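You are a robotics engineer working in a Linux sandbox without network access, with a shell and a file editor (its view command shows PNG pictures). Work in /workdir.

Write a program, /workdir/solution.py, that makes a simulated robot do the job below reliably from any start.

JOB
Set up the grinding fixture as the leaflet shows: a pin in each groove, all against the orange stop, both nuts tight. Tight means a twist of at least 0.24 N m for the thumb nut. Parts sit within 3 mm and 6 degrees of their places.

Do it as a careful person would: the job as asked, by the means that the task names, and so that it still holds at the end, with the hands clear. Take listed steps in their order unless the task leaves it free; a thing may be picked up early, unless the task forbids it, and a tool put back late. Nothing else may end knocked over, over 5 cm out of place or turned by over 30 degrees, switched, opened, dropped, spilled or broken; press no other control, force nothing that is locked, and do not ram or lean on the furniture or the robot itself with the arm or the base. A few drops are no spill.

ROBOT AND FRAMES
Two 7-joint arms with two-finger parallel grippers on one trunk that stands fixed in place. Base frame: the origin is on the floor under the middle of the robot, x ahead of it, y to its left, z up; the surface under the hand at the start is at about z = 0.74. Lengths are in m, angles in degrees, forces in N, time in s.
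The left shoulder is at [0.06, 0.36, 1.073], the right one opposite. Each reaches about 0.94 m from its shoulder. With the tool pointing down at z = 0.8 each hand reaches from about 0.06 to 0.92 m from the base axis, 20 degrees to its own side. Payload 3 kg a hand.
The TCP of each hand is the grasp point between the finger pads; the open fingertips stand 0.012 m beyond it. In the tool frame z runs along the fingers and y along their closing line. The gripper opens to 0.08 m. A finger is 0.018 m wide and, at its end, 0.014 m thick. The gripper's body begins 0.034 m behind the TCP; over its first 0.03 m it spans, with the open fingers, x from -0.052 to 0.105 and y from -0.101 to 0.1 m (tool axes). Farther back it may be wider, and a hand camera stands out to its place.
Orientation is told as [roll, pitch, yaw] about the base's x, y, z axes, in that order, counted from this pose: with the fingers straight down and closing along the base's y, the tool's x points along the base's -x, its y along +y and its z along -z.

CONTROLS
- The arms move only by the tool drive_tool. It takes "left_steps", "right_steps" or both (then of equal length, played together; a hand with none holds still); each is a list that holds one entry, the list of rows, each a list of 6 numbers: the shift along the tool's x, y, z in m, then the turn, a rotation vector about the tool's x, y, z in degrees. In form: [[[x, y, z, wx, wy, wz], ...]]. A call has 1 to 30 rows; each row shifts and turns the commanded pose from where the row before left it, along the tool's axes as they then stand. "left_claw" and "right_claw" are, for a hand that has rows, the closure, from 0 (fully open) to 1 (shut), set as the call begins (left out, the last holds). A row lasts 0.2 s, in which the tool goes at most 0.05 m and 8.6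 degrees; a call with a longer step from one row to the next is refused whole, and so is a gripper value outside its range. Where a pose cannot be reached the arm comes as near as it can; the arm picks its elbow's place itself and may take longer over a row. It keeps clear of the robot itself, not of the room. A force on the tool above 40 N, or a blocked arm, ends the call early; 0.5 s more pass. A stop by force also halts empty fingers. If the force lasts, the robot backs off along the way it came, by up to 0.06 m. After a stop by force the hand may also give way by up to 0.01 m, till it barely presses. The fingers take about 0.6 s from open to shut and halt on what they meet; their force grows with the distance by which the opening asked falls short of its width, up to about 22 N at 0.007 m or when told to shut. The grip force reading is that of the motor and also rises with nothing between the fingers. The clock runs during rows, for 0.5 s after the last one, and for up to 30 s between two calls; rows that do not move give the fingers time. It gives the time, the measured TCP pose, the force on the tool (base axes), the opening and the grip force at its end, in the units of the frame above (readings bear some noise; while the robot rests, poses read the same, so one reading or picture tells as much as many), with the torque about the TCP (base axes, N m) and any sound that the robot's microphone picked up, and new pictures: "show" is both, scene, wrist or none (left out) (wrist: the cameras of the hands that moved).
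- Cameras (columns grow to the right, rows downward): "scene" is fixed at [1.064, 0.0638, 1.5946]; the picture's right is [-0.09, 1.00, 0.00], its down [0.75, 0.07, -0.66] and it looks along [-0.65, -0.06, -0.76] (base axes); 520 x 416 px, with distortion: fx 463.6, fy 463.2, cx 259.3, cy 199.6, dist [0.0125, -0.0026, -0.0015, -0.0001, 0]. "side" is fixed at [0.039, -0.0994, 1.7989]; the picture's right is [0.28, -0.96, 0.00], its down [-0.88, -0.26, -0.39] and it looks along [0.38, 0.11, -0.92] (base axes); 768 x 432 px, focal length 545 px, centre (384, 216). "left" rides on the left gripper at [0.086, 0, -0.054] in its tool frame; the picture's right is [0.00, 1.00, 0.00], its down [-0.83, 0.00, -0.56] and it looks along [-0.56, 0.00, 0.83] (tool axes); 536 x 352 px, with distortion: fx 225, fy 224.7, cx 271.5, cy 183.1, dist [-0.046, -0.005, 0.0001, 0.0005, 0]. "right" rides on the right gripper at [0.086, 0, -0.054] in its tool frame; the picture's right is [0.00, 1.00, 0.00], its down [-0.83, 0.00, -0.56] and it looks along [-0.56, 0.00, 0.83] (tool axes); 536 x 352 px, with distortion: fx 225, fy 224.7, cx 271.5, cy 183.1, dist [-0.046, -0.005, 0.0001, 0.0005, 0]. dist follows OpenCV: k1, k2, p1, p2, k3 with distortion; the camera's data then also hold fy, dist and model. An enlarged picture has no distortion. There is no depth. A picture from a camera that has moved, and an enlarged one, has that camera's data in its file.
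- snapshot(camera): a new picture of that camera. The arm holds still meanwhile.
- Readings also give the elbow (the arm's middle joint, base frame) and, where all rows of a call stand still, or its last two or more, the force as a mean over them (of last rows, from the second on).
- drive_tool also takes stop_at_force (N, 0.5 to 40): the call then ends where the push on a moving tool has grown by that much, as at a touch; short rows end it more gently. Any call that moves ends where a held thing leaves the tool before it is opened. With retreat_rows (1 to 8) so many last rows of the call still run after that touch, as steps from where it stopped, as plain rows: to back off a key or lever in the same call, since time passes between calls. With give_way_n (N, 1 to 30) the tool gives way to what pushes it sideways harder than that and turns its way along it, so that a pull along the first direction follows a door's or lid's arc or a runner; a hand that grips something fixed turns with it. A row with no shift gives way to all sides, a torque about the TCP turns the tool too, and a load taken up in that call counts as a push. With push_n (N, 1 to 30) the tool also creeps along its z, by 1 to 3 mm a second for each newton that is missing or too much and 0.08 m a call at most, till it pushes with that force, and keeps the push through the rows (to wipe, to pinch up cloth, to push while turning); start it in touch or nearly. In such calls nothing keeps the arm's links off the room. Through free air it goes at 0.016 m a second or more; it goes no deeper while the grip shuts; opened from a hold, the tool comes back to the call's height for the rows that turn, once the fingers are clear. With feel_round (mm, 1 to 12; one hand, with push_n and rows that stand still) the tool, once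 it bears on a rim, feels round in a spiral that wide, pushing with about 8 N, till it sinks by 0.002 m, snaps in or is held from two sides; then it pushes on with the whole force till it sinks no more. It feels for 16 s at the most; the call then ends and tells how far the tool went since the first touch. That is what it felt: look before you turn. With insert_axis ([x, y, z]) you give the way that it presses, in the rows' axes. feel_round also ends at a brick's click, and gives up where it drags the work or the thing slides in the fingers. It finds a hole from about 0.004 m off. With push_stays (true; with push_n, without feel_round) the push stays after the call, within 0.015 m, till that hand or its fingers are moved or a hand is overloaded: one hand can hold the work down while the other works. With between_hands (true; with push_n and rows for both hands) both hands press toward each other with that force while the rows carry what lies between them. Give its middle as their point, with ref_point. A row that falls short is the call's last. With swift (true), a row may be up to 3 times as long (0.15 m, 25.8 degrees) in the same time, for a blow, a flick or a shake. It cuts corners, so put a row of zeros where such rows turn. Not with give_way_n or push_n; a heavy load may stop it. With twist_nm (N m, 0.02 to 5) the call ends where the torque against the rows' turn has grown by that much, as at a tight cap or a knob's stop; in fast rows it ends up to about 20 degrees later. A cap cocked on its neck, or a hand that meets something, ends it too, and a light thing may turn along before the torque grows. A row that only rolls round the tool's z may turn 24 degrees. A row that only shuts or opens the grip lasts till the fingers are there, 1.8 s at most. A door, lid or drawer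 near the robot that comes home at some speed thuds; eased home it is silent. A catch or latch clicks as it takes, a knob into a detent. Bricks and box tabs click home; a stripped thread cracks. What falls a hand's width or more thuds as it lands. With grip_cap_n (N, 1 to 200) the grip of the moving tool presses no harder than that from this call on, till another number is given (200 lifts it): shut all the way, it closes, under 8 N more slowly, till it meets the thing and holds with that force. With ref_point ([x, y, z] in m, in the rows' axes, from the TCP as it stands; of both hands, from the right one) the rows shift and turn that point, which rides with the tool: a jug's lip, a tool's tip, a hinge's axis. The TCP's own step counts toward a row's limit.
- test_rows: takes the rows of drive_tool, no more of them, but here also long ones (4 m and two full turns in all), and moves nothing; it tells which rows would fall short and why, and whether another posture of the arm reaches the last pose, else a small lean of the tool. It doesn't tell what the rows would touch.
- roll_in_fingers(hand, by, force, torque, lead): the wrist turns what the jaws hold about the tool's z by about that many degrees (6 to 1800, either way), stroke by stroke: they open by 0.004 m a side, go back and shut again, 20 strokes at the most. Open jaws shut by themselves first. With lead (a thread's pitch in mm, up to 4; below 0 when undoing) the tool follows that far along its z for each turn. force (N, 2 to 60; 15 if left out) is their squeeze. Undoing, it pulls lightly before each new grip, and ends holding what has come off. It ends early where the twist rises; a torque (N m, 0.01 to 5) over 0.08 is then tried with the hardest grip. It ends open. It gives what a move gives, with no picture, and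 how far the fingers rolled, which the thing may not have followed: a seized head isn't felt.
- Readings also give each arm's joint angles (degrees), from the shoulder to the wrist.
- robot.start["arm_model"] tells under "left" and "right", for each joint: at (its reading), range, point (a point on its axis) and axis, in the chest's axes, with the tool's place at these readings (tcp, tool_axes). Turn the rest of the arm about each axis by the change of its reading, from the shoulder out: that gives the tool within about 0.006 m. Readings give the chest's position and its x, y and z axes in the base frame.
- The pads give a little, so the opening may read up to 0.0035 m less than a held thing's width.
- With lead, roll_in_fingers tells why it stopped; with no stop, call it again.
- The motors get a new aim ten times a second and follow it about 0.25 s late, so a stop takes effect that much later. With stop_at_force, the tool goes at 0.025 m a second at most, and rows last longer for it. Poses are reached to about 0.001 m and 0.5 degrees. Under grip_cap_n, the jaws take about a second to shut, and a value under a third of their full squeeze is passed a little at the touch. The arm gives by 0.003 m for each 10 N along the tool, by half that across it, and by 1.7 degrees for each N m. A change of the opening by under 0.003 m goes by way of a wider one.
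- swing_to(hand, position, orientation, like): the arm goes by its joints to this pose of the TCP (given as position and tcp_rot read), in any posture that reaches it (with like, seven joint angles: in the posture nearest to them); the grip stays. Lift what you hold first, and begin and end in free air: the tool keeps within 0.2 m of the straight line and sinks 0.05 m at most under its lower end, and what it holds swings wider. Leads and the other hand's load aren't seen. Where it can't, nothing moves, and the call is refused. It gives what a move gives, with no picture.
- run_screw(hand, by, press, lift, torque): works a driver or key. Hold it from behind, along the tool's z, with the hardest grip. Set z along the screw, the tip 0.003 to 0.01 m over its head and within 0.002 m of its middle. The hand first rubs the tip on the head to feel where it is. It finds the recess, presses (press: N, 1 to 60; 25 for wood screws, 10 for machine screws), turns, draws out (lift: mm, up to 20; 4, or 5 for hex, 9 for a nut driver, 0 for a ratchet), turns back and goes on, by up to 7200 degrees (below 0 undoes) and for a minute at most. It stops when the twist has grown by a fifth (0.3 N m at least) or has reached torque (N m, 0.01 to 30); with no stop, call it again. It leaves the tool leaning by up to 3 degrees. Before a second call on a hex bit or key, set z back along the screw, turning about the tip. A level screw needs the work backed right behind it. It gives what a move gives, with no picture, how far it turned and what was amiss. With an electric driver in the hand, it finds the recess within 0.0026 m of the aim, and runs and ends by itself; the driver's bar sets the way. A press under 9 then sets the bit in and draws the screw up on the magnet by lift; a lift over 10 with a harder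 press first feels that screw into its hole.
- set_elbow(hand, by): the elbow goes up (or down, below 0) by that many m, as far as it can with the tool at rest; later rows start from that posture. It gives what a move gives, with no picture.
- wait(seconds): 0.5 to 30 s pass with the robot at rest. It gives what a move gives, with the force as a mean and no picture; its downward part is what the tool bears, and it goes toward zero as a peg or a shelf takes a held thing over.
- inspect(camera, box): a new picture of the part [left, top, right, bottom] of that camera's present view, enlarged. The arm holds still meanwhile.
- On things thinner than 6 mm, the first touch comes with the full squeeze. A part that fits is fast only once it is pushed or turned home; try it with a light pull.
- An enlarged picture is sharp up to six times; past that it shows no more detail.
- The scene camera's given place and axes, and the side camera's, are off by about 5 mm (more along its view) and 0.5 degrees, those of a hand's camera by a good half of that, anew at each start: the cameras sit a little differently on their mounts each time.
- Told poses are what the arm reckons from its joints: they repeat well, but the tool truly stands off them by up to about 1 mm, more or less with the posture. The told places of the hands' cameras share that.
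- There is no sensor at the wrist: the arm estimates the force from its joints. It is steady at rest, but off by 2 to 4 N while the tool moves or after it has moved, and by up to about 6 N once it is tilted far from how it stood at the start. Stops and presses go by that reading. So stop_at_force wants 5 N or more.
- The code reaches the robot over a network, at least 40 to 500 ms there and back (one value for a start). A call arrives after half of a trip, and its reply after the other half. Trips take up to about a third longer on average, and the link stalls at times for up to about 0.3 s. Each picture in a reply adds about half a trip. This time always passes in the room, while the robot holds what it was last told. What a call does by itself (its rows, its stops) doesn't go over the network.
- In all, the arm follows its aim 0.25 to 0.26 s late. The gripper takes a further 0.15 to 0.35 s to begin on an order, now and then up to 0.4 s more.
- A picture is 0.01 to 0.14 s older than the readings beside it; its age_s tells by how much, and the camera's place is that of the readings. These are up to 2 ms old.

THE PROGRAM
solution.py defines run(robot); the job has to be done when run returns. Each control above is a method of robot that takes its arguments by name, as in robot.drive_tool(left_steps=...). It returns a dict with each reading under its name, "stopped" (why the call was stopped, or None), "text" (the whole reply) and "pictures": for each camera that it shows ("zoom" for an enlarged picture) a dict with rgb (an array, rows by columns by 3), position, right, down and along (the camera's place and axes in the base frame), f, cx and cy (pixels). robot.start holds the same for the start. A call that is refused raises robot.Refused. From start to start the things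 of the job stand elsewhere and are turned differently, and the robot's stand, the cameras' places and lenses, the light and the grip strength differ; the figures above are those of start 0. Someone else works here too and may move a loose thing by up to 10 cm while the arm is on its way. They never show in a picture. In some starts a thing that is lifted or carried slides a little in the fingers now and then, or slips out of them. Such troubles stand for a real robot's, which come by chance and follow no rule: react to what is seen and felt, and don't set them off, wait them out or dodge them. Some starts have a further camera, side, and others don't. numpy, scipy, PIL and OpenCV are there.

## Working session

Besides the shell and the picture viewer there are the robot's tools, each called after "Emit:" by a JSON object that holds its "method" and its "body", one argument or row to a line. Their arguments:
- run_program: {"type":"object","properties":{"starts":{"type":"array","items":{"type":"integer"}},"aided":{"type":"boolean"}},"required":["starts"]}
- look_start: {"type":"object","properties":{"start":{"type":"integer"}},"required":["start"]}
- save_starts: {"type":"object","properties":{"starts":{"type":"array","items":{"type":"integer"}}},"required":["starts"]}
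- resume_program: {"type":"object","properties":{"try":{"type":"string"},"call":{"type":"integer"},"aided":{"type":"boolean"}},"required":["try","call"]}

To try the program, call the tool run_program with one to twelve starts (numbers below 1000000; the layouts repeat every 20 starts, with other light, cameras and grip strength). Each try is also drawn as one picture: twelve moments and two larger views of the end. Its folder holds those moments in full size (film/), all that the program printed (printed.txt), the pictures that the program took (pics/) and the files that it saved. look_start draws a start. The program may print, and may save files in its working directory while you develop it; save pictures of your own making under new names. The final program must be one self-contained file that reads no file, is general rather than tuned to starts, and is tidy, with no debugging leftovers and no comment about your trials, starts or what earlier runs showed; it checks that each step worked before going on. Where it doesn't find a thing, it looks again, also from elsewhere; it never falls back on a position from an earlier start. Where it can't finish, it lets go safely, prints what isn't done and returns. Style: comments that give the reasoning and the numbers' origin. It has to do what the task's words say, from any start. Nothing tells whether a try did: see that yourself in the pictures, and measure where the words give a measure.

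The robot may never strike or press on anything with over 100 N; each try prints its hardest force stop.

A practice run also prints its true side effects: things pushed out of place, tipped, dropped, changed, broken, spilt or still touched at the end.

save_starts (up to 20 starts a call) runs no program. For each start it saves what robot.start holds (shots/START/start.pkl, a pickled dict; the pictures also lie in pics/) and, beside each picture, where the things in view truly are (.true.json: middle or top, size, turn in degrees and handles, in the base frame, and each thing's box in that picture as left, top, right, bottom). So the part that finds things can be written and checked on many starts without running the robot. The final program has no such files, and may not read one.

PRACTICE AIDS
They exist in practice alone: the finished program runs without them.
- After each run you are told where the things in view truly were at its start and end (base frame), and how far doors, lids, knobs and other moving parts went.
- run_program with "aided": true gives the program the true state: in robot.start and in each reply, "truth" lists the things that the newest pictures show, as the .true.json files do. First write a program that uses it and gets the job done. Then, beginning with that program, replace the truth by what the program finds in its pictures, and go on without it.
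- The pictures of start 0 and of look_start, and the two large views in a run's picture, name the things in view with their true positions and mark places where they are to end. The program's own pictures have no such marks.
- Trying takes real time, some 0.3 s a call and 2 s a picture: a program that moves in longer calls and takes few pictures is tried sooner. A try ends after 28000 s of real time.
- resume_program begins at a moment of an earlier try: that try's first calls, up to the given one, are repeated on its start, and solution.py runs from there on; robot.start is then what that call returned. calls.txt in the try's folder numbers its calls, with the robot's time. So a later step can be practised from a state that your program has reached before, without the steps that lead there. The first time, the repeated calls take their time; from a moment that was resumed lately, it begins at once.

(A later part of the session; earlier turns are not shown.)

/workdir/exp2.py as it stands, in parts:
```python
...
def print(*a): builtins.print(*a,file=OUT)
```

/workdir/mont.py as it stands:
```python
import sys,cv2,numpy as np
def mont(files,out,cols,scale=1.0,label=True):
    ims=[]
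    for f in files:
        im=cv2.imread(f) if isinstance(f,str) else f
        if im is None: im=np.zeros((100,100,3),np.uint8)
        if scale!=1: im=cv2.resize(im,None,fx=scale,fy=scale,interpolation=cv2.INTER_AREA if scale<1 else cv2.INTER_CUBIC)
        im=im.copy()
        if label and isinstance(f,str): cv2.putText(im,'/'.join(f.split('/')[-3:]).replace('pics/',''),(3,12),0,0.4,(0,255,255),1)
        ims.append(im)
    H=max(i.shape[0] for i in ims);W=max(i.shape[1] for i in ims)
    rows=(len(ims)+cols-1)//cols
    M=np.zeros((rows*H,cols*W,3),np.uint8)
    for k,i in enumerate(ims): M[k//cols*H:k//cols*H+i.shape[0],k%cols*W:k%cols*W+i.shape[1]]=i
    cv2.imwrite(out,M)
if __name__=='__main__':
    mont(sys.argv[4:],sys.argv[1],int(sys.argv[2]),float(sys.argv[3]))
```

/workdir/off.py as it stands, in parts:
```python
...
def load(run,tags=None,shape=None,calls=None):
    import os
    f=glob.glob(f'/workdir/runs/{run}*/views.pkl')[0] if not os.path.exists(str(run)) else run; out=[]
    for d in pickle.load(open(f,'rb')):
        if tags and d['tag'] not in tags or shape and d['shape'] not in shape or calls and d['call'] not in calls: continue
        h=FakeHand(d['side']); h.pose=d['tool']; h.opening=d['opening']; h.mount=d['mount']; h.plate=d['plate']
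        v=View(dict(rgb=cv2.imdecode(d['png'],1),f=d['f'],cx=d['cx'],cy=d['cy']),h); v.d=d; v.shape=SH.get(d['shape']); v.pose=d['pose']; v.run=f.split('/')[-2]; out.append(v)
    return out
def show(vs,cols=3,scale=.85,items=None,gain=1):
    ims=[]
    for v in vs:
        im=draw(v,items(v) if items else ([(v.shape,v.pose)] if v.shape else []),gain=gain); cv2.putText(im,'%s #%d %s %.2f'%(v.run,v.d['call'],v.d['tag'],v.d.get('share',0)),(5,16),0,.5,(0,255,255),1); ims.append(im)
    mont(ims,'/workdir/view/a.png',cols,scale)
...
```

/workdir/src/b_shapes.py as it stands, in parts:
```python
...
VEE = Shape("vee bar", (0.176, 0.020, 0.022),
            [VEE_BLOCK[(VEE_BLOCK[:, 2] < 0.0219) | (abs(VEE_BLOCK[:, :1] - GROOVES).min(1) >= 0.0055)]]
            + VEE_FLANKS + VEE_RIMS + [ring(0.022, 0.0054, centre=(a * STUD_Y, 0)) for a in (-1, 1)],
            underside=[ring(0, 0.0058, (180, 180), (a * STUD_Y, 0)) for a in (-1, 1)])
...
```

Emit:
{"method": "run_program", "body": {
  "starts": [106,107,113,117,110,104,111,105,114,101]
}}

```text
start 106: the program ran to its end; ended at 1332 s after 504 calls; force stops 0; side effects: none; picture: runs/027_start106/film.png
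truly, at the start (base frame, m): steel dowel middle [0.522, 0.182, 0.756], turned -114.0 degrees; steel dowel middle [0.709, 0.128, 0.756], turned -43.0 degrees; steel dowel middle [0.68, 0.302, 0.756], turned 27.0 degrees; steel dowel middle [0.64, 0.224, 0.756], turned -140.0 degrees; grooved vee bar middle [0.713, -0.325, 0.751], turned -102.0 degrees; grooved vee bar middle [0.832, -0.408, 0.751], turned 51.0 degrees; orange end stop middle [0.633, -0.333, 0.761], turned -115.0 degrees; pin blank middle [0.791, 0.265, 0.767], turned -76.0 degrees; pin blank middle [0.804, 0.239, 0.767], turned -76.0 degrees; pin blank middle [0.807, 0.212, 0.767], turned -76.0 degrees; pin blank middle [0.811, 0.184, 0.767], turned -76.0 degrees; pin blank middle [0.824, 0.158, 0.767], turned -76.0 degrees; pin blank middle [0.828, 0.13, 0.767], turned -76.0 degrees; brass clamp bar middle [0.6, -0.183, 0.748], turned -3.0 degrees; spacer collar middle [0.522, -0.102, 0.748], turned -38.0 degrees; spacer collar middle [0.522, -0.252, 0.748], turned -4.0 degrees
truly, at the end (base frame, m): steel dowel middle [0.692, -0.101, 0.76], turned 171.0 degrees; steel dowel middle [0.768, -0.101, 0.76], turned 82.0 degrees; grooved vee bar middle [0.692, -0.025, 0.767], turned -90.0 degrees; grooved vee bar middle [0.767, -0.025, 0.767], turned 90.0 degrees; orange end stop middle [0.813, -0.024, 0.765], turned 90.0 degrees; pin blank middle [0.731, -0.058, 0.777], turned -90.0 degrees; pin blank middle [0.73, 0.03, 0.777], turned -90.0 degrees; pin blank middle [0.73, 0.008, 0.777], turned -90.0 degrees; pin blank middle [0.731, -0.036, 0.777], turned -90.0 degrees; pin blank middle [0.731, -0.014, 0.777], turned -90.0 degrees; pin blank middle [0.731, -0.08, 0.777], turned -90.0 degrees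; brass clamp bar middle [0.729, -0.026, 0.788], turned 90.0 degrees; spacer collar middle [0.729, -0.101, 0.804], turned -24.0 degrees; spacer collar middle [0.729, 0.051, 0.804], turned 110.0 degrees; thumb nut middle [0.729, 0.051, 0.822], turned -30.0 degrees; thumb nut middle [0.73, -0.101, 0.822], turned 91.0 degrees
The fixture is set up.

start 107: the program ran to its end; ended at 1284 s after 507 calls; force stops 0; side effects: none; picture: runs/027_start107/film.png
truly, at the start (base frame, m): steel dowel middle [0.749, 0.11, 0.756], turned 105.0 degrees; steel dowel middle [0.607, 0.073, 0.756], turned 139.0 degrees; steel dowel middle [0.649, 0.392, 0.756], turned 31.0 degrees; steel dowel middle [0.653, 0.112, 0.756], turned 82.0 degrees; grooved vee bar middle [0.774, -0.275, 0.751], turned 95.0 degrees; grooved vee bar middle [0.892, -0.37, 0.751], turned -57.0 degrees; orange end stop middle [0.582, -0.352, 0.761], turned -159.0 degrees; pin blank middle [0.763, 0.316, 0.767], turned -90.0 degrees; pin blank middle [0.769, 0.288, 0.767], turned -90.0 degrees; pin blank middle [0.766, 0.26, 0.767], turned -90.0 degrees; pin blank middle [0.763, 0.232, 0.767], turned -90.0 degrees; pin blank middle [0.77, 0.204, 0.767], turned -90.0 degrees; pin blank middle [0.767, 0.176, 0.767], turned -90.0 degrees; brass clamp bar middle [0.703, -0.247, 0.748], turned -93.0 degrees; spacer collar middle [0.828, -0.264, 0.748], turned -85.0 degrees; spacer collar middle [0.56, -0.149, 0.748], turned 144.0 degrees
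truly, at the end (base frame, m): steel dowel middle [0.692, 0.051, 0.76], turned -87.0 degrees; steel dowel middle [0.768, -0.101, 0.76], turned 10.0 degrees; steel dowel middle [0.692, -0.101, 0.76], turned -70.0 degrees; steel dowel middle [0.768, 0.051, 0.76], turned -165.0 degrees; grooved vee bar middle [0.768, -0.025, 0.767], turned 90.0 degrees; grooved vee bar middle [0.692, -0.025, 0.767], turned -90.0 degrees; orange end stop middle [0.813, -0.025, 0.765], turned 90.0 degrees; pin blank middle [0.731, -0.058, 0.777], turned -90.0 degrees; pin blank middle [0.731, 0.03, 0.777], turned -90.0 degrees; pin blank middle [0.731, 0.008, 0.777], turned -90.0 degrees; pin blank middle [0.731, -0.036, 0.777], turned -90.0 degrees; pin blank middle [0.731, -0.014, 0.777], turned -90.0 degrees; pin blank middle [0.731, -0.08, 0.777], turned -90.0 degrees; brass clamp bar middle [0.729, -0.026, 0.788], turned -90.0 degrees; spacer collar middle [0.73, 0.051, 0.804], turned -51.0 degrees; spacer collar middle [0.73, -0.101, 0.804], turned 164.0 degrees
The fixture is set up.

start 113: the program ran to its end; ended at 1896 s after 675 calls; force stops 0; side effects: none; picture: runs/027_start113/film.png
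truly, at the start (base frame, m): steel dowel middle [0.707, 0.004, 0.756], turned 80.0 degrees; steel dowel middle [0.697, 0.263, 0.756], turned 83.0 degrees; steel dowel middle [0.474, 0.069, 0.756], turned -98.0 degrees; steel dowel middle [0.368, 0.162, 0.756], turned 178.0 degrees; grooved vee bar middle [0.779, -0.309, 0.751], turned -6.0 degrees; grooved vee bar middle [0.744, -0.166, 0.751], turned 89.0 degrees; orange end stop middle [0.471, -0.246, 0.761], turned -59.0 degrees; pin blank middle [0.561, 0.315, 0.767], turned -87.0 degrees; pin blank middle [0.569, 0.287, 0.767], turned -87.0 degrees; pin blank middle [0.567, 0.259, 0.767], turned -87.0 degrees; pin blank middle [0.566, 0.231, 0.767], turned -87.0 degrees; pin blank middle [0.573, 0.203, 0.767], turned -87.0 degrees; pin blank middle [0.572, 0.175, 0.767], turned -87.0 degrees; brass clamp bar middle [0.572, -0.272, 0.748], turned 92.0 degrees; spacer collar middle [0.394, -0.319, 0.748], turned 75.0 degrees; spacer collar middle [0.387, -0.245, 0.748], turned -68.0 degrees
truly, at the end (base frame, m): steel dowel middle [0.618, -0.101, 0.76], turned 11.0 degrees; steel dowel middle [0.542, 0.051, 0.76], turned 18.0 degrees; steel dowel middle [0.618, 0.051, 0.76], turned -101.0 degrees; grooved vee bar middle [0.618, -0.024, 0.767], turned -90.0 degrees; grooved vee bar middle [0.543, -0.025, 0.767], turned 90.0 degrees; orange end stop middle [0.663, -0.025, 0.765], turned -90.0 degrees; pin blank middle [0.581, -0.058, 0.777], turned -90.0 degrees; pin blank middle [0.581, -0.036, 0.777], turned 90.0 degrees; pin blank middle [0.581, 0.03, 0.777], turned -90.0 degrees; pin blank middle [0.581, 0.008, 0.777], turned -90.0 degrees; pin blank middle [0.581, -0.014, 0.777], turned 90.0 degrees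; pin blank middle [0.581, -0.08, 0.777], turned -90.0 degrees; brass clamp bar middle [0.579, -0.025, 0.788], turned 90.0 degrees; spacer collar middle [0.58, 0.051, 0.804], turned 108.0 degrees; spacer collar middle [0.579, -0.101, 0.804], turned -44.0 degrees; thumb nut middle [0.58, -0.101, 0.822], turned 150.0 degrees
Setback: the vee bar could not be pushed clear.
Setback: the vee bar could not be pushed clear.
Setback: the vee bar could not be pushed clear.
Setback: the collar slipped out of the fingers.
Setback: the collar slipped out of the fingers.
The fixture is set up.

start 117: the program ran to its end; ended at 2646 s after 893 calls; force stops 0; side effects: none; picture: runs/027_start117/film.png
truly, at the start (base frame, m): steel dowel middle [0.386, 0.028, 0.756], turned -82.0 degrees; steel dowel middle [0.661, 0.357, 0.756], turned -106.0 degrees; steel dowel middle [0.382, -0.003, 0.756], turned -37.0 degrees; steel dowel middle [0.319, 0.21, 0.756], turned 90.0 degrees; grooved vee bar middle [0.677, -0.127, 0.751], turned -81.0 degrees; grooved vee bar middle [0.648, -0.425, 0.751], turned -83.0 degrees; orange end stop middle [0.438, -0.163, 0.761], turned -6.0 degrees; pin blank middle [0.53, 0.276, 0.767], turned -69.0 degrees; pin blank middle [0.546, 0.252, 0.767], turned -69.0 degrees; pin blank middle [0.553, 0.225, 0.767], turned -69.0 degrees; pin blank middle [0.56, 0.198, 0.767], turned -69.0 degrees; pin blank middle [0.576, 0.174, 0.767], turned -69.0 degrees; pin blank middle [0.583, 0.147, 0.767], turned -69.0 degrees; brass clamp bar middle [0.464, -0.284, 0.748], turned -102.0 degrees; spacer collar middle [0.577, -0.228, 0.748], turned 75.0 degrees; spacer collar middle [0.335, -0.223, 0.748], turned -3.0 degrees
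truly, at the end (base frame, m): steel dowel middle [0.566, 0.049, 0.76], turned -37.0 degrees; steel dowel middle [0.564, 0.343, 0.745], turned -140.0 degrees; steel dowel middle [0.568, -0.103, 0.76], turned -81.0 degrees; steel dowel middle [0.492, -0.103, 0.76], turned 26.0 degrees; grooved vee bar middle [0.677, -0.127, 0.751], turned -81.0 degrees; grooved vee bar middle [0.648, -0.425, 0.751], turned -83.0 degrees; orange end stop middle [0.438, -0.163, 0.761], turned -6.0 degrees; pin blank middle [0.502, 0.349, 0.749], turned -90.0 degrees; pin blank middle [0.404, 0.02, 0.743], turned 180.0 degrees; pin blank middle [0.742, 0.208, 0.743], turned -167.0 degrees; pin blank middle [0.715, 0.304, 0.743], turned 11.0 degrees; pin blank middle [0.759, 0.247, 0.743], turned -179.0 degrees; pin blank middle [0.33, -0.052, 0.743], turned -180.0 degrees; brass clamp bar middle [0.464, -0.284, 0.748], turned -102.0 degrees; spacer collar middle [0.577, -0.228, 0.748], turned 75.0 degrees; spacer collar middle [0.335, -0.223, 0.748], turned -3.0 degrees
Setback: the dowel slipped out of the fingers.
Setback: the dowel is not where it was.
Setback: the dowel is not where it was.
Setback: the right hand did not get there (stopped in row 1 (right hand): the force on the tool changed by as much as was asked; the commanded pose now lies on the row's line, as far along as the tool got).
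Setback: no hand can get at the dowel.
Not done: these are not fitted: dowel, vee bar, vee bar, stop, pin, pin, pin, pin, pin, pin, brass bar, collar, collar, thumb nut, thumb nut.
Not done: the nuts are not tight.

start 110: the program ran to its end; ended at 1218 s after 500 calls; force stops 0; side effects: none; picture: runs/027_start110/film.png
truly, at the start (base frame, m): steel dowel middle [0.469, 0.156, 0.756], turned 60.0 degrees; steel dowel middle [0.396, 0.38, 0.756], turned -160.0 degrees; steel dowel middle [0.687, 0.3, 0.756], turned 122.0 degrees; steel dowel middle [0.518, 0.399, 0.756], turned 20.0 degrees; grooved vee bar middle [0.653, -0.319, 0.751], turned -87.0 degrees; grooved vee bar middle [0.731, -0.261, 0.751], turned -94.0 degrees; orange end stop middle [0.453, -0.23, 0.761], turned -149.0 degrees; pin blank middle [0.573, 0.313, 0.767], turned -92.0 degrees; pin blank middle [0.578, 0.285, 0.767], turned -92.0 degrees; pin blank middle [0.574, 0.257, 0.767], turned -92.0 degrees; pin blank middle [0.57, 0.229, 0.767], turned -92.0 degrees; pin blank middle [0.574, 0.201, 0.767], turned -92.0 degrees; pin blank middle [0.57, 0.173, 0.767], turned -92.0 degrees; brass clamp bar middle [0.556, -0.226, 0.748], turned -89.0 degrees; spacer collar middle [0.425, 0.148, 0.748], turned 150.0 degrees; spacer collar middle [0.617, -0.128, 0.748], turned -50.0 degrees
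truly, at the end (base frame, m): steel dowel middle [0.618, -0.051, 0.76], turned 161.0 degrees; steel dowel middle [0.542, 0.101, 0.76], turned 127.0 degrees; steel dowel middle [0.618, 0.101, 0.76], turned 131.0 degrees; steel dowel middle [0.542, -0.051, 0.76], turned -56.0 degrees; grooved vee bar middle [0.543, 0.025, 0.767], turned -90.0 degrees; grooved vee bar middle [0.618, 0.025, 0.767], turned -90.0 degrees; orange end stop middle [0.663, 0.025, 0.765], turned -90.0 degrees; pin blank middle [0.581, -0.008, 0.777], turned -90.0 degrees; pin blank middle [0.581, 0.014, 0.777], turned 90.0 degrees; pin blank middle [0.581, 0.036, 0.777], turned -90.0 degrees; pin blank middle [0.581, 0.058, 0.777], turned -90.0 degrees; pin blank middle [0.581, 0.08, 0.777], turned 90.0 degrees; pin blank middle [0.581, -0.03, 0.777], turned -90.0 degrees; brass clamp bar middle [0.58, 0.025, 0.788], turned -90.0 degrees; spacer collar middle [0.579, 0.101, 0.804], turned 135.0 degrees; spacer collar middle [0.58, -0.051, 0.804], turned -35.0 degrees
The fixture is set up.

start 104: the program ran to its end; ended at 1262 s after 499 calls; force stops 0; side effects: none; picture: runs/027_start104/film.png
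truly, at the start (base frame, m): steel dowel middle [0.675, 0.419, 0.756], turned 134.0 degrees; steel dowel middle [0.513, 0.156, 0.756], turned -126.0 degrees; steel dowel middle [0.609, -0.111, 0.756], turned 148.0 degrees; steel dowel middle [0.724, 0.183, 0.756], turned -43.0 degrees; grooved vee bar middle [0.651, -0.236, 0.751], turned -84.0 degrees; grooved vee bar middle [0.713, -0.227, 0.751], turned 91.0 degrees; orange end stop middle [0.479, -0.207, 0.761], turned -23.0 degrees; pin blank middle [0.63, 0.354, 0.767], turned -104.0 degrees; pin blank middle [0.629, 0.326, 0.767], turned -104.0 degrees; pin blank middle [0.619, 0.299, 0.767], turned -104.0 degrees; pin blank middle [0.61, 0.273, 0.767], turned -104.0 degrees; pin blank middle [0.608, 0.244, 0.767], turned -104.0 degrees; pin blank middle [0.599, 0.218, 0.767], turned -104.0 degrees; brass clamp bar middle [0.598, -0.235, 0.748], turned -89.0 degrees; spacer collar middle [0.784, 0.085, 0.748], turned -134.0 degrees; spacer collar middle [0.751, -0.123, 0.748], turned -2.0 degrees
truly, at the end (base frame, m): steel dowel middle [0.592, 0.101, 0.76], turned 54.0 degrees; steel dowel middle [0.592, -0.051, 0.76], turned -177.0 degrees; steel dowel middle [0.668, -0.051, 0.76], turned -41.0 degrees; steel dowel middle [0.667, 0.101, 0.76], turned 62.0 degrees; grooved vee bar middle [0.592, 0.025, 0.767], turned -90.0 degrees; grooved vee bar middle [0.668, 0.025, 0.767], turned 90.0 degrees; orange end stop middle [0.713, 0.025, 0.765], turned 90.0 degrees; pin blank middle [0.631, -0.008, 0.777], turned -90.0 degrees; pin blank middle [0.631, 0.08, 0.777], turned -90.0 degrees; pin blank middle [0.631, 0.058, 0.777], turned -90.0 degrees; pin blank middle [0.631, 0.036, 0.777], turned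 -90.0 degrees; pin blank middle [0.631, 0.014, 0.777], turned 90.0 degrees; pin blank middle [0.631, -0.03, 0.777], turned -90.0 degrees; brass clamp bar middle [0.629, 0.024, 0.788], turned -90.0 degrees; spacer collar middle [0.63, 0.101, 0.804], turned 151.0 degrees; spacer collar middle [0.63, -0.051, 0.804], turned -37.0 degrees
The fixture is set up.

start 111: the program ran to its end; ended at 4229 s after 1544 calls; force stops 0; side effects: none; picture: runs/027_start111/film.png
truly, at the start (base frame, m): steel dowel middle [0.69, 0.35, 0.756], turned 119.0 degrees; steel dowel middle [0.576, -0.04, 0.756], turned -131.0 degrees; steel dowel middle [0.662, 0.209, 0.756], turned -22.0 degrees; steel dowel middle [0.534, 0.04, 0.756], turned -89.0 degrees; grooved vee bar middle [0.767, -0.341, 0.751], turned -85.0 degrees; grooved vee bar middle [0.83, -0.376, 0.751], turned 98.0 degrees; orange end stop middle [0.61, -0.331, 0.761], turned 98.0 degrees; pin blank middle [0.79, 0.232, 0.767], turned -83.0 degrees; pin blank middle [0.799, 0.205, 0.767], turned -83.0 degrees; pin blank middle [0.799, 0.177, 0.767], turned -83.0 degrees; pin blank middle [0.799, 0.149, 0.767], turned -83.0 degrees; pin blank middle [0.808, 0.122, 0.767], turned -83.0 degrees; pin blank middle [0.809, 0.094, 0.767], turned -83.0 degrees; brass clamp bar middle [0.701, -0.359, 0.748], turned -80.0 degrees; spacer collar middle [0.512, -0.29, 0.748], turned 20.0 degrees; spacer collar middle [0.592, -0.445, 0.748], turned 106.0 degrees
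truly, at the end (base frame, m): steel dowel middle [0.692, 0.001, 0.76], turned 45.0 degrees; steel dowel middle [0.768, -0.151, 0.76], turned 104.0 degrees; steel dowel middle [0.768, 0.001, 0.76], turned 114.0 degrees; steel dowel middle [0.692, -0.151, 0.76], turned -46.0 degrees; grooved vee bar middle [0.756, -0.228, 0.828], turned -30.0 degrees; grooved vee bar middle [0.83, -0.376, 0.751], turned 98.0 degrees; orange end stop middle [0.61, -0.331, 0.761], turned 98.0 degrees; pin blank middle [0.79, 0.232, 0.767], turned -83.0 degrees; pin blank middle [0.799, 0.205, 0.767], turned -83.0 degrees; pin blank middle [0.799, 0.177, 0.767], turned -83.0 degrees; pin blank middle [0.799, 0.149, 0.767], turned -83.0 degrees; pin blank middle [0.808, 0.122, 0.767], turned -83.0 degrees; pin blank middle [0.809, 0.094, 0.767], turned -83.0 degrees; brass clamp bar middle [0.701, -0.359, 0.748], turned -80.0 degrees; spacer collar middle [0.512, -0.29, 0.748], turned 20.0 degrees; spacer collar middle [0.592, -0.445, 0.748], turned 106.0 degrees
Setback: the vee bar slipped out of the fingers.
Setback: the vee bar is not where it was.
Setback: the vee bar is nowhere to be seen.
Setback: the vee bar is nowhere to be seen.
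Setback: the vee bar is nowhere to be seen.
Setback: the vee bar is nowhere to be seen.
Setback: the vee bar is nowhere to be seen.
Setback: the vee bar is nowhere to be seen.
Setback: the vee bar is nowhere to be seen.
Setback: the vee bar is nowhere to be seen.
Setback: the vee bar is nowhere to be seen.
Setback: the vee bar is nowhere to be seen.
Setback: the vee bar is nowhere to be seen.
Setback: the vee bar is nowhere to be seen.
Setback: the vee bar is nowhere to be seen.
Setback: the vee bar is nowhere to be seen.
Setback: the vee bar is nowhere to be seen.
Setback: the vee bar is nowhere to be seen.
Setback: the vee bar is nowhere to be seen.
Setback: the vee bar is nowhere to be seen.
Setback: the vee bar is nowhere to be seen.
Setback: the vee bar is nowhere to be seen.
Setback: the vee bar is nowhere to be seen.
Setback: the vee bar is nowhere to be seen.
Setback: the vee bar is nowhere to be seen.
Not done: these are not fitted: vee bar, vee bar, stop, pin, pin, pin, pin, pin, pin, brass bar, collar, collar, thumb nut, thumb nut.
Not done: the nuts are not tight.

start 105: the program ran to its end; ended at 1502 s after 557 calls; force stops 0; side effects: none; picture: runs/027_start105/film.png
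truly, at the start (base frame, m): steel dowel middle [0.422, 0.047, 0.756], turned 45.0 degrees; steel dowel middle [0.508, -0.01, 0.756], turned -172.0 degrees; steel dowel middle [0.599, 0.118, 0.756], turned -2.0 degrees; steel dowel middle [0.531, -0.165, 0.756], turned -139.0 degrees; grooved vee bar middle [0.639, -0.262, 0.751], turned -75.0 degrees; grooved vee bar middle [0.729, -0.38, 0.751], turned -85.0 degrees; orange end stop middle [0.53, -0.29, 0.761], turned -94.0 degrees; pin blank middle [0.686, 0.318, 0.767], turned -114.0 degrees; pin blank middle [0.68, 0.29, 0.767], turned -114.0 degrees; pin blank middle [0.666, 0.266, 0.767], turned -114.0 degrees; pin blank middle [0.652, 0.242, 0.767], turned -114.0 degrees; pin blank middle [0.646, 0.213, 0.767], turned -114.0 degrees; pin blank middle [0.632, 0.189, 0.767], turned -114.0 degrees; brass clamp bar middle [0.489, -0.319, 0.748], turned -88.0 degrees; spacer collar middle [0.701, -0.166, 0.748], turned 76.0 degrees; spacer collar middle [0.463, -0.168, 0.748], turned -10.0 degrees
truly, at the end (base frame, m): steel dowel middle [0.591, -0.101, 0.76], turned 14.0 degrees; steel dowel middle [0.667, 0.051, 0.76], turned -56.0 degrees; steel dowel middle [0.591, 0.051, 0.76], turned 3.0 degrees; steel dowel middle [0.667, -0.101, 0.76], turned -158.0 degrees; grooved vee bar middle [0.591, -0.025, 0.767], turned -90.0 degrees; grooved vee bar middle [0.667, -0.025, 0.767], turned -90.0 degrees; orange end stop middle [0.713, -0.025, 0.765], turned -90.0 degrees; pin blank middle [0.631, -0.036, 0.777], turned -90.0 degrees; pin blank middle [0.63, -0.014, 0.777], turned 90.0 degrees; pin blank middle [0.631, 0.03, 0.777], turned -90.0 degrees; pin blank middle [0.63, 0.008, 0.777], turned -90.0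 degrees; pin blank middle [0.631, -0.058, 0.777], turned 90.0 degrees; pin blank middle [0.631, -0.08, 0.777], turned -90.0 degrees; brass clamp bar middle [0.63, -0.024, 0.788], turned -90.0 degrees; spacer collar middle [0.629, -0.101, 0.804], turned 66.0 degrees; spacer collar middle [0.63, 0.051, 0.804], turned 9.0 degrees
Setback: the dowel is not where it was.
Setback: the vee bar is not where it was.
The fixture is set up.

start 114: the program ran to its end; ended at 1565 s after 587 calls; force stops 0; side effects: none; picture: runs/027_start114/film.png
truly, at the start (base frame, m): steel dowel middle [0.476, 0.284, 0.756], turned 130.0 degrees; steel dowel middle [0.422, 0.279, 0.756], turned -20.0 degrees; steel dowel middle [0.49, 0.168, 0.756], turned 33.0 degrees; steel dowel middle [0.497, -0.233, 0.756], turned 6.0 degrees; grooved vee bar middle [0.648, -0.354, 0.751], turned -90.0 degrees; grooved vee bar middle [0.723, -0.369, 0.751], turned -101.0 degrees; orange end stop middle [0.474, -0.408, 0.761], turned -90.0 degrees; pin blank middle [0.668, 0.236, 0.767], turned -89.0 degrees; pin blank middle [0.674, 0.208, 0.767], turned -89.0 degrees; pin blank middle [0.671, 0.18, 0.767], turned -89.0 degrees; pin blank middle [0.669, 0.152, 0.767], turned -89.0 degrees; pin blank middle [0.675, 0.124, 0.767], turned -89.0 degrees; pin blank middle [0.672, 0.096, 0.767], turned -89.0 degrees; brass clamp bar middle [0.589, -0.427, 0.748], turned 86.0 degrees; spacer collar middle [0.469, -0.27, 0.748], turned 49.0 degrees; spacer collar middle [0.588, -0.237, 0.748], turned -135.0 degrees
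truly, at the end (base frame, m): steel dowel middle [0.542, -0.151, 0.76], turned 71.0 degrees; steel dowel middle [0.542, 0.001, 0.76], turned -74.0 degrees; steel dowel middle [0.618, 0.0, 0.76], turned 118.0 degrees; steel dowel middle [0.618, -0.152, 0.76], turned -10.0 degrees; grooved vee bar middle [0.618, -0.076, 0.767], turned -90.0 degrees; grooved vee bar middle [0.542, -0.076, 0.767], turned -90.0 degrees; orange end stop middle [0.663, -0.076, 0.765], turned -90.0 degrees; pin blank middle [0.581, -0.131, 0.777], turned -90.0 degrees; pin blank middle [0.581, -0.021, 0.777], turned 90.0 degrees; pin blank middle [0.581, -0.043, 0.777], turned -90.0 degrees; pin blank middle [0.581, -0.065, 0.777], turned -90.0 degrees; pin blank middle [0.581, -0.087, 0.777], turned 90.0 degrees; pin blank middle [0.581, -0.109, 0.777], turned 90.0 degrees; brass clamp bar middle [0.58, -0.076, 0.788], turned 90.0 degrees; spacer collar middle [0.58, 0.001, 0.804], turned 83.0 degrees; spacer collar middle [0.58, -0.152, 0.804], turned -105.0 degrees
Setback: the vee bar is not where it was.
Setback: a thumb nut does not come tight.
The fixture is set up.

start 101: the program ran to its end; ended at 1417 s after 583 calls; force stops 0; side effects: none; picture: runs/027_start101/film.png
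truly, at the start (base frame, m): steel dowel middle [0.469, 0.42, 0.756], turned 174.0 degrees; steel dowel middle [0.437, 0.087, 0.756], turned -4.0 degrees; steel dowel middle [0.513, 0.041, 0.756], turned -177.0 degrees; steel dowel middle [0.81, 0.273, 0.756], turned 135.0 degrees; grooved vee bar middle [0.636, -0.214, 0.751], turned -80.0 degrees; grooved vee bar middle [0.789, -0.102, 0.751], turned -89.0 degrees; orange end stop middle [0.524, -0.127, 0.761], turned -17.0 degrees; pin blank middle [0.615, 0.333, 0.767], turned -91.0 degrees; pin blank middle [0.62, 0.305, 0.767], turned -91.0 degrees; pin blank middle [0.617, 0.277, 0.767], turned -91.0 degrees; pin blank middle [0.613, 0.249, 0.767], turned -91.0 degrees; pin blank middle [0.619, 0.221, 0.767], turned -91.0 degrees; pin blank middle [0.615, 0.193, 0.767], turned -91.0 degrees; brass clamp bar middle [0.768, -0.269, 0.748], turned 17.0 degrees; spacer collar middle [0.485, 0.102, 0.748], turned -86.0 degrees; spacer collar middle [0.721, -0.157, 0.748], turned 102.0 degrees
truly, at the end (base frame, m): steel dowel middle [0.592, -0.051, 0.76], turned 94.0 degrees; steel dowel middle [0.668, 0.1, 0.76], turned 100.0 degrees; steel dowel middle [0.668, -0.051, 0.76], turned 62.0 degrees; steel dowel middle [0.592, 0.101, 0.76], turned 154.0 degrees; grooved vee bar middle [0.668, 0.024, 0.767], turned -90.0 degrees; grooved vee bar middle [0.592, 0.025, 0.767], turned -90.0 degrees; orange end stop middle [0.713, 0.025, 0.765], turned 90.0 degrees; pin blank middle [0.63, 0.013, 0.777], turned -90.0 degrees; pin blank middle [0.631, 0.035, 0.777], turned 90.0 degrees; pin blank middle [0.631, -0.009, 0.777], turned -90.0 degrees; pin blank middle [0.631, 0.057, 0.777], turned -90.0 degrees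; pin blank middle [0.631, 0.079, 0.777], turned 90.0 degrees; pin blank middle [0.631, -0.031, 0.777], turned -90.0 degrees; brass clamp bar middle [0.629, 0.024, 0.788], turned 90.0 degrees; spacer collar middle [0.629, 0.101, 0.804], turned -121.0 degrees; spacer collar middle [0.629, -0.051, 0.804], turned 128.0 degrees
Setback: the stop did not go in as it was held.
Setback: the collar slipped out of the fingers.
The fixture is set up.
```

```bash
cd /workdir; grep -n "TROUBLE\|SEEK\|PLAN\|PUT\|NUDGE\|LOOK" runs/027_start117/dev.txt | sed -n '10,75p' | cut -c1-140
```

```text
125:PLAN dowel left 3.101 [ 0.    0.   30.89] lean 30.000 at [662.  357.5 740. ]
129:LOOK1 dowel 0.881 [0.12 0.62 0.01][-0.  0.  0.]
131:LOOK2 dowel 0.825 [ 0.11 -0.07  0.06][-0.  0.  0.]
135:TROUBLE the dowel slipped out of the fingers
156:SEEK dowel [545.93 327.68 760.  ] 0.115 (0.34, 1, '[585. 246. 757.]') (0.32, 1, '[582. 246. 761.]') (0.27, 0, '[559. 302. 745.]')
162:SEEK dowel [584.89 248.79 760.58] 0.020 (0.39, 1, '[582. 251. 764.]') (0.34, 1, '[592. 257. 768.]') (0.27, 1, '[582. 246. 756.]')
171:SEEK dowel [559.42 303.75 760.62] 0.020 (0.22, 0, '[560. 293. 745.]') (0.22, 1, '[562. 293. 765.]') (0.18, 1, '[570. 294. 765.]')
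177:SEEK dowel [603.96 252.33 754.22] 0.020 (0.37, 1, '[593. 256. 767.]') (0.34, 1, '[596. 258. 765.]') (0.3, 1, '[601. 233. 767.]')
194:SEEK dowel [558.87 211.72 760.  ] 0.115 (0.29, 1, '[618. 176. 770.]') (0.21, 1, '[615. 167. 760.]') (0.23, 1, '[534. 148. 770.]')
199:SEEK dowel [617.86 177.06 774.62] 0.020 (0.35, 1, '[621. 177. 767.]') (0.33, 1, '[621. 181. 769.]') (0.33, 1, '[619. 178. 765.]')
205:SEEK dowel [533.76 146.9  774.83] 0.020 (0.39, 1, '[532. 144. 767.]') (0.37, 1, '[536. 143. 765.]') (0.33, 1, '[531. 144. 767.]')
210:SEEK dowel [604.99 198.64 765.37] 0.020 (0.38, 1, '[602. 199. 764.]') (0.34, 1, '[612. 204. 768.]') (0.27, 1, '[602. 194. 756.]')
219:SEEK dowel [530.14 -24.25 760.  ] 0.115 (0.5, 1, '[531.  51. 812.]') (0.32, 1, '[ 527. -112.  757.]') (0.31, 0, '[529.  43. 754.]')
229:SEEK dowel [530.55  45.97 813.52] 0.020 (0.36, 0, '[520.  51. 756.]') (0.3, 1, '[531.  49. 817.]') (0.29, 0, '[539.  52. 755.]')
237:SEEK dowel [ 527.13 -111.41  761.63] 0.020 (0.37, 0, '[ 529. -110.  751.]') (0.37, 0, '[530. -96. 757.]') (0.33, 1, '[ 539. -109.  753.]
244:SEEK dowel [529.67  43.13 770.36] 0.020 (0.32, 0, '[521.  52. 754.]') (0.26, 1, '[531.  61. 752.]') (0.23, 1, '[531.  32. 756.]')
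245:SEEK dowel [1032.5  208.   760. ] 0.115
246:SEEK dowel [1031.  -255.5  760. ] 0.115
247:PLAN pin left 1.547 [ 0.  0. 13.] lean -0.000 at [543.82 250.93 763.8 ]
249:LOOK1 pin 0.610 [-0.17  0.17  0.07][ 0.   -0.    0.62]
251:LOOK2 pin 0.679 [-0.35  0.75  0.05][ 0.   -0.   -0.56]
254:PUT pin 0.002 1 [405.  25. 740.] -90.000
259:PLAN pin left 1.553 [ 0.  0. 13.] lean -0.000 at [553.85 224.79 763.8 ]
261:LOOK1 pin 0.965 [ 0.28  1.27 -0.04][ 0.    0.   -0.06]
263:LOOK2 pin 0.869 [ 0.1  -0.09  0.04][0.   0.   0.02]
266:PUT pin 0.278 5 [705. 200. 740.] -90.000
271:PLAN pin left 0.190 [ 0.  0. 13.] lean -0.000 at [533.78 277.07 763.8 ]
273:LOOK1 pin 0.929 [-1.76  1.24 -0.31][-0.    0.   -0.03]
275:LOOK2 pin 0.897 [-0.03  0.04 -0.05][-0.   -0.   -0.02]
278:PUT pin 0.116 1 [505. 350. 740.] 0.000
284:NUDGE dowel left 14.059 0.328 [-4.06  2.82  0.  ][ 0.    0.   -3.01] [80.  0.  0.][-0. -0.  0.]
290:PLAN dowel left 0.104 [ 7.47  0.   15.82] lean 28.000 at [551.43 320.7  760.52]
292:LOOK1 dowel 0.248 [-5.18 -3.06  0.04][ 0.   -0.   -3.22]
293:TROUBLE the dowel is not where it was
316:SEEK dowel [551.43 320.7  760.  ] 0.115 (0.36, 1, '[594. 222. 760.]') (0.32, 1, '[563. 291. 747.]') (0.32, 1, '[566. 341. 742.]')
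321:SEEK dowel [593.21 225.19 763.84] 0.020 (0.35, 1, '[602. 232. 764.]') (0.28, 1, '[600. 231. 767.]') (0.27, 1, '[605. 230. 766.]')
327:SEEK dowel [562.9  291.36 751.49] 0.020 (0.31, 1, '[564. 291. 743.]') (0.26, 1, '[581. 284. 766.]') (0.22, 1, '[562. 292. 745.]')
335:SEEK dowel [566.82 339.08 747.12] 0.020 (0.38, 1, '[567. 340. 742.]') (0.33, 1, '[564. 346. 742.]') (0.33, 1, '[571. 338. 744.]')
355:SEEK dowel [558.87 211.72 760.  ] 0.115 (0.26, 1, '[613. 169. 761.]') (0.27, 1, '[523. 172. 767.]') (0.26, 1, '[605. 196. 760.]')
360:SEEK dowel [612.56 171.97 764.9 ] 0.020 (0.38, 1, '[612. 171. 766.]') (0.35, 1, '[623. 178. 768.]') (0.34, 1, '[622. 176. 765.]')
366:SEEK dowel [522.8  170.92 772.06] 0.020 (0.36, 1, '[523. 170. 767.]') (0.35, 1, '[525. 170. 767.]') (0.32, 1, '[522. 169. 766.]')
371:SEEK dowel [604.39 198.98 763.59] 0.020 (0.36, 1, '[612. 203. 767.]') (0.31, 1, '[605. 195. 758.]') (0.29, 1, '[604. 194. 757.]')
380:SEEK dowel [530.14 -24.25 760.  ] 0.115 (0.47, 1, '[532.  50. 813.]') (0.32, 1, '[ 528. -112.  756.]') (0.31, 0, '[529.  42. 755.]')
389:SEEK dowel [530.73  45.21 814.6 ] 0.020 (0.36, 0, '[521.  52. 754.]') (0.31, 0, '[513.  53. 754.]') (0.31, 1, '[529.  60. 750.]')
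397:SEEK dowel [ 527.73 -111.32  761.18] 0.020 (0.34, 1, '[ 540. -109.  752.]') (0.34, 1, '[ 512. -105.  753.]') (0.3, 1, '[ 513. -110.  756
404:SEEK dowel [529.54  42.82 771.23] 0.020 (0.31, 0, '[517.  52. 754.]') (0.28, 1, '[532.  31. 755.]') (0.25, 1, '[532.  60. 752.]')
405:SEEK dowel [ 932.1  -388.74  760.  ] 0.115
406:PLAN pin left 1.565 [ 0.  0. 13.] lean -0.000 at [573.92 172.51 763.8 ]
408:LOOK1 pin 0.722 [0.13 2.11 0.15][-0.   -0.   -0.29]
410:LOOK2 pin 0.623 [ 0.01  0.08 -0.01][-0.  -0.   0.1]
413:PUT pin 0.090 1 [755. 250. 740.] -90.000
418:PLAN pin left 0.220 [ 0.  0. 13.] lean -0.000 at [583.95 146.37 763.8 ]
420:LOOK1 pin 0.849 [-0.14  1.91  0.06][-0.    0.    0.13]
422:LOOK2 pin 0.921 [ 0.08 -0.19 -0.03][ 0.    0.   -0.09]
425:PUT pin 0.029 1 [330. -50. 740.] -90.000
431:PLAN dowel left 6.024 [-11.2    0.    14.38] lean -10.000 at [611.73 171.15 766.01]
434:LOOK1 dowel 0.376 [ 4.03 -6.29 -0.02][ 0.   -0.   -3.72]
436:LOOK2 dowel 0.158 [ 0.13 -0.07 -0.02][0.   0.   0.19]
437:TROUBLE the dowel is not where it was
456:SEEK dowel [617.11 176.3  760.  ] 0.115 (0.28, 1, '[602. 230. 771.]') (0.27, 1, '[612. 205. 765.]') (0.25, 1, '[595. 232. 756.]')
462:SEEK dowel [602.34 229.69 775.81] 0.020 (0.35, 1, '[601. 234. 764.]') (0.3, 1, '[604. 232. 767.]') (0.27, 1, '[596. 224. 756.]')
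468:SEEK dowel [611.55 205.16 769.98] 0.020 (0.36, 1, '[612. 204. 764.]') (0.3, 1, '[614. 207. 767.]') (0.27, 1, '[608. 203. 767.]')
474:SEEK dowel [613.99 160.53 759.68] 0.020 (0.36, 1, '[608. 145. 742.]') (0.32, 1, '[619. 160. 743.]') (0.3, 1, '[614. 158. 743.]')
492:SEEK dowel [558.87 211.72 760.  ] 0.115 (0.29, 1, '[611. 205. 767.]') (0.29, 1, '[600. 234. 768.]') (0.28, 1, '[599. 228. 768.]')
497:SEEK dowel [610.87 205.28 772.47] 0.020 (0.35, 1, '[612. 204. 764.]') (0.29, 1, '[609. 204. 767.]') (0.28, 1, '[615. 206. 767.]')
503:SEEK dowel [599.95 233.57 772.69] 0.020 (0.36, 1, '[601. 233. 764.]') (0.28, 1, '[599. 230. 767.]') (0.28, 1, '[604. 232. 768.]')
```

```bash
cd /workdir && ./lg 027_start117 132 135 200; cat > t43.py <<'E'
from off import *
D=[d['call'] for d in pickle.load(open('runs/027_start117/views.pkl','rb')) if d['tag']=='seek']
c=sorted(set(D))
V=load('027_start117',['seek'],calls=[c[0]])
print(V[0].d['target'])
V2=load('027_start117',['seek'],calls=[c[11]]) 
show(V+V2[:1],2,1,items=lambda v:[],gain=1)
E
timeout 500 python3 t43.py
```

```text
 #103 t283 l [661. 356.4 770.8] [0.0, 29.8, -59.7] F [1.2, 2.1, -0.8] w 0.017 {saf: 10} 
 #104 t284 l [661. 356.4 770.8] [0.0, 29.8, -59.7] F [1.0, 2.5, -0.6] w 0.009 {'left_claw': 1.0} 
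 #105 t291 l [544.5 326.4 792.6] [0.0, 29.9, -71.8] F [-1.1, -1.2, -0.9] w 0.000 {saf: 15} STOP 13: the held thing left the tool; the commanded pose is now the measured one 
TROUBLE the dowel slipped out of the fingers
[0.55 0.33 0.76]
```

View /workdir/view/a.png

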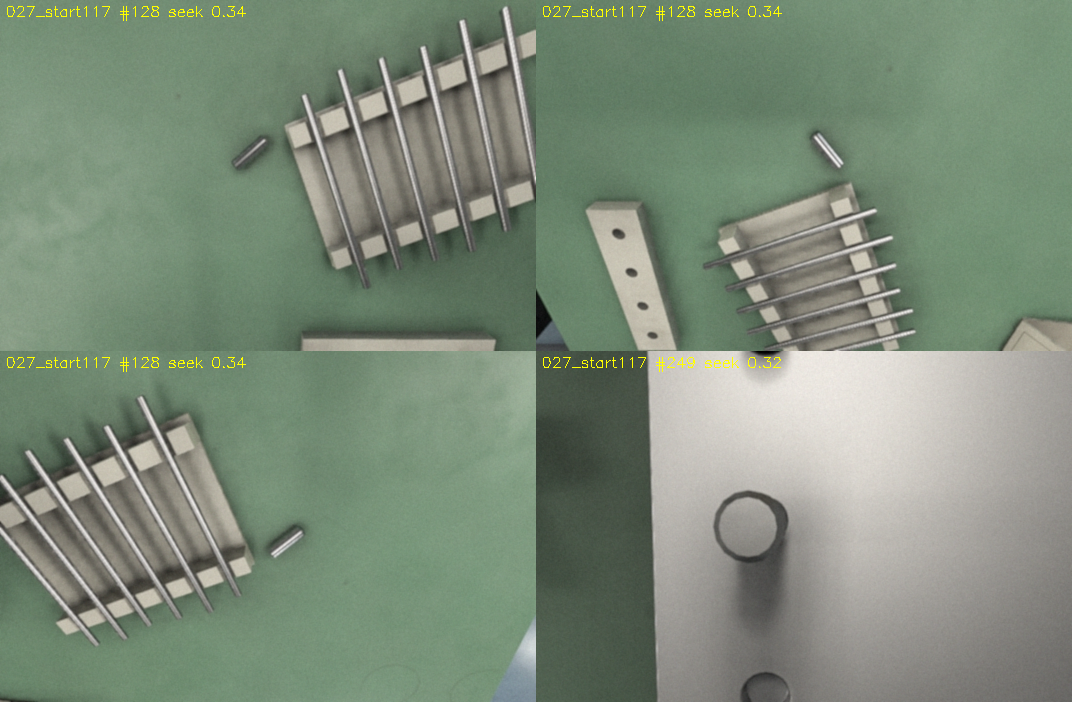

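```bash
cd /workdir && grep -n "TROUBLE\|SEEK\|PLAN\|PUT\|NUDGE\|LOOK" runs/027_start111/dev.txt | grep -A14 -m1 "slipped" | cut -c1-150;  cat > t43.py <<'E'
from off import *
V=load('027_start111',['pick'],['vee bar'])
print(len(V))
show(V[2:6],2,.8,items=lambda v:[(VEE,v.pose)],gain=1.3)
E
timeout 500 python3 t43.py
```

```text
159:TROUBLE the vee bar slipped out of the fingers
186:SEEK vee bar [ 779.78 -319.41  760.  ] 0.115 (0.75, 1, '[ 797. -334.  739.]') (0.53, 1, '[ 795. -335.  739.]') (0.48, 1, '[ 797. -334.  739.]')
203:SEEK vee bar [ 797.13 -334.23  749.35] 0.040 (0.76, 1, '[ 797. -334.  740.]') (0.52, 1, '[ 799. -354.  740.]') (0.43, 1, '[ 797. -334.  740.]')
207:NUDGE vee bar right 2.703 0.832 [ 0.06 -0.11 -0.  ][-0.    0.    0.01] [60.  0.  0.][0. 0. 0.]
213:PLAN vee bar right 0.116 [ 0.    0.   18.38] lean -10.000 at [ 791.41 -274.6   740.  ]
216:LOOK1 vee bar 0.588 [ 5.51  0.77 -0.01][ 0.   -0.    0.18]
218:LOOK2 vee bar 0.560 [ 0.42 -0.07 -0.1 ][ 0.   -0.    0.04]
221:PUT vee bar 1.157 6 [ 755. -225.  740.] -90.000
227:PLAN vee bar right 0.299 [ 8.    0.   88.56] lean 70.000 at [ 755.48 -224.5   740.  ]
231:LOOK1 vee bar 0.549 [-0.1   3.36 -0.27][0.   0.   0.11]
233:LOOK2 vee bar 0.273 [-0.05  0.01 -0.22][ 0.   -0.   -0.17]
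234:TROUBLE the vee bar is not where it was
265:SEEK vee bar [ 755.58 -227.86  760.  ] 0.115 (0.04, 2, '[ 815. -300.  762.]') (0.01, 1, '[ 818. -327.  755.]') (0.04, 2, '[ 812. -298.  763.]')
291:SEEK vee bar [730.3  -75.04 760.  ] 0.115 (-0.08, 0, '[766. -75. 752.]') (-0.08, 0, '[766. -75. 752.]') (-0.08, 0, '[768. -76. 755.]')
300:SEEK vee bar [801.1  162.41 760.  ] 0.115
6
```

View /workdir/view/a.png

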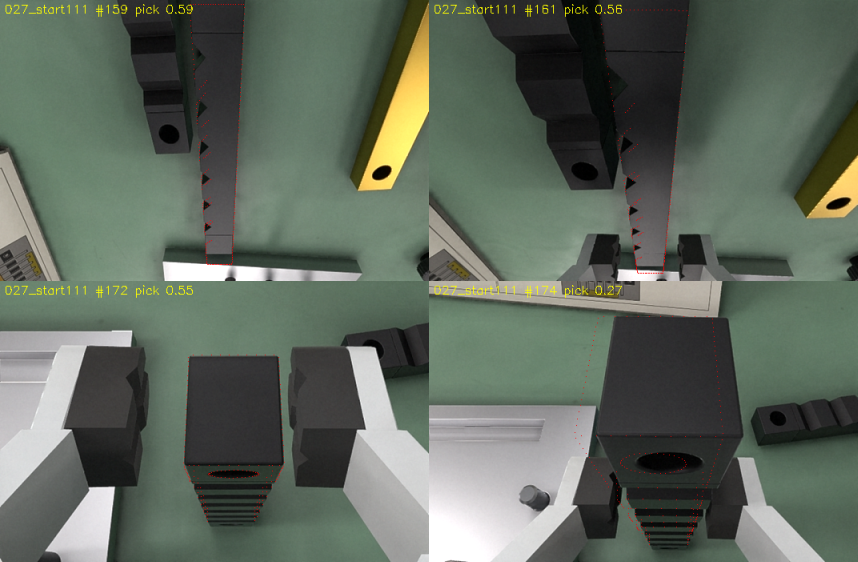

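```bash
cd /workdir && for n in $(grep -n NUDGE runs/027_start113/dev.txt | cut -d: -f1); do ./lg 027_start113 $n $((n+3)) 150; done; n=$(grep -n "TIGHTEN" runs/027_start114/dev.txt | head -1 | cut -d: -f1); tail -n +$n runs/027_start114/dev.txt | grep "TURN\|TIGHTEN\|TROUB" | cut -c1-100; grep "NUT" runs/027_start114/dev.txt | cut -c1-120; grep "stop" runs/027_start101/dev.txt | grep -v "#\|EDGES\|AUDIT" | cut -c1-110;  grep -h PRESS runs/027*/dev.txt | tr '\n' ' '
```

```text
NUDGE vee bar right 6.769 0.870 [-0.98 -0.74 -0. ][-0. -0. 0.15] [-120. 0. 0.][ 0. 0. -0.]
 #129 t354 r [745.7 -56.4 784.7] [-0.2, -0.3, -0.5] F [-0.8, 0.4, -1.3] w 0.000 
 #130 t357 r [745.6 -55.9 755.6] [0.0, 0.1, -0.5] F [-1.1, 0.4, -1.1] w 0.000 {saf: 8} 
 #131 t364 r [ 745.2 -111.1 756. ] [-0.2, 0.1, -1.0] F [-0.2, 0.4, 3.1] w 0.000 {saf: 14} STOP 30: force 
NUDGE vee bar right 4.100 0.912 [ 0.14 -0.29 -0. ][-0. -0. 0.] [-100. -0. 0.][0. 0. 0.]
 #160 t465 r [ 746.7 -102.8 784. ] [0.0, 0.0, -1.1] F [-0.4, -0.1, -0.8] w 0.000 
 #161 t468 r [ 746.6 -102.9 755.9] [0.0, 0.0, -1.1] F [-0.2, 1.2, 0.3] w 0.000 {saf: 8} 
 #162 t473 r [ 745.8 -131.9 756.3] [-0.1, 0.0, -1.1] F [0.0, 0.9, -0.2] w 0.000 {saf: 14} STOP 22: force 
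NUDGE vee bar right 3.510 0.891 [-0.09 0.07 -0. ][-0. -0. 0.01] [-80. 0. 0.][0. 0. 0.]
 #188 t570 r [ 746.5 -124.4 785. ] [-0.1, 0.4, -1.0] F [-0.7, -0.5, -0.6] w 0.000 
 #189 t573 r [ 747.4 -122.7 754.9] [-0.4, 0.0, -1.0] F [-0.2, -0.2, 0.4] w 0.000 {saf: 8} 
 #190 t579 r [ 746.8 -164.6 755.2] [-0.1, -0.2, -1.0] F [0.3, 0.7, -0.3] w 0.000 {saf: 14} STOP 26: force 
TIGHTEN at call 486
TURN 140.000 131.300 [-0.12, -0.3, -0.32] 22.400 True
TIGHTEN at call 493
TURN 140.000 139.901 [-0.4, 0.03, 0.17] 23.100 False
TURN 140.000 28.398 [-0.12, 0.14, -0.17] 22.600 True
TIGHTEN at call 503
TURN 100 100.000 [-0.37, 0.03, -0.28] 22.500 False
TURN 60 16.100 [-0.14, -0.02, -0.07] 22.900 True
TIGHTEN at call 514
TURN 100 99.701 [-0.18, 0.11, -0.1] 22.500 False
TURN 60 59.300 [-0.12, 0.1, -0.11] 23.100 False
TURN 100 99.900 [-0.15, 0.02, 0.04] 23.200 False
TURN 60 59.501 [-0.27, 0.2, -0.01] 22.900 False
TURN 100 99.800 [-0.04, -0.09, -0.1] 22.800 False
TURN 60 59.700 [-0.11, 0.25, 0.1] 22.600 False
TURN 100 99.801 [-0.07, -0.09, -0.21] 22.600 False
TURN 60 59.800 [-0.03, 0.11, 0.08] 22.900 False
TROUBLE a thumb nut does not come tight
TIGHTEN at call 568
TURN 100 99.901 [-0.29, 0.03, 0.02] 22.900 False
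TURN 60 59.500 [-0.17, 0.15, 0.05] 22.600 False
TURN 100 99.500 [0.05, 0.05, 0.03] 22.900 False
TURN 60 58.900 [-0.3, 0.24, -0.11] 23.000 True
NUT 0.728 [-0.   0.   0.4][0. 0. 0.] [ 0.12 -0.06  0.45][0. 0. 0.]
NUT 0.684 [ 0.  -0.   0.4][ 0.  0. -0.] [-0.09  0.06  0.43][-0. -0. -0.]
PLAN stop right 0.272 [ 0.  0. 36.] lean -0.000 at [ 522.63 -126.52  740.  ]
LOOK1 stop 0.819 [ 2.46 -0.28  0.06][ 0.  0. -1.]
LOOK2 stop 0.848 [-0.09  0.01 -0.07][-0.    0.   -0.04]
HELD stop 0.474 0.901 [ 0.89 -0.1  -9.89][ 0.32 -0.47 -0.28]
PUT stop 1.757 10 [ 780. -100.  740.] 90.000
TROUBLE the stop did not go in as it was held
PLAN stop right 0.973 [ 0.  0. 36.] lean -0.000 at [780.01 -99.73 740.  ]
LOOK1 stop 0.934 [0.04 0.03 0.07][ 0.   -0.    0.07]
LOOK2 stop 0.895 [-0.17 -0.12  0.02][-0.    0.   -0.04]
HELD stop 0.942 0.898 [ 0.59 -0.43 -0.16][-0.26 -0.51 -0.1 ]
SEAT stop [ 0.59 -0.27  6.02][-0.27  0.49  0.07]
SEAT stop [ 0.01 -0.62  5.92][ 0.13 -0.01  0.07]
SEAT stop [ 4.71 -0.24 -0.05][-0.25 -4.31  0.26]
SEAT stop [ 4.71 -0.24 -0.05][-0.25 -4.31  0.26]
CHECK stop 0.807 [-0.34  0.41  0.13][ 0.69 -0.    0.02]
PRESS [ 0.   -0.5  -0.51] PRESS [ 0.8  -0.2   0.01] PRESS [-0.3   0.6  -0.24] PRESS [1.2  0.2  0.16] PRESS [0.3  0.3  0.02] PRESS [ 0.4  -0.2   0.22] PRESS [0.7  0.1  0.19] PRESS [ 0.2  -0.6   0.29] 
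```

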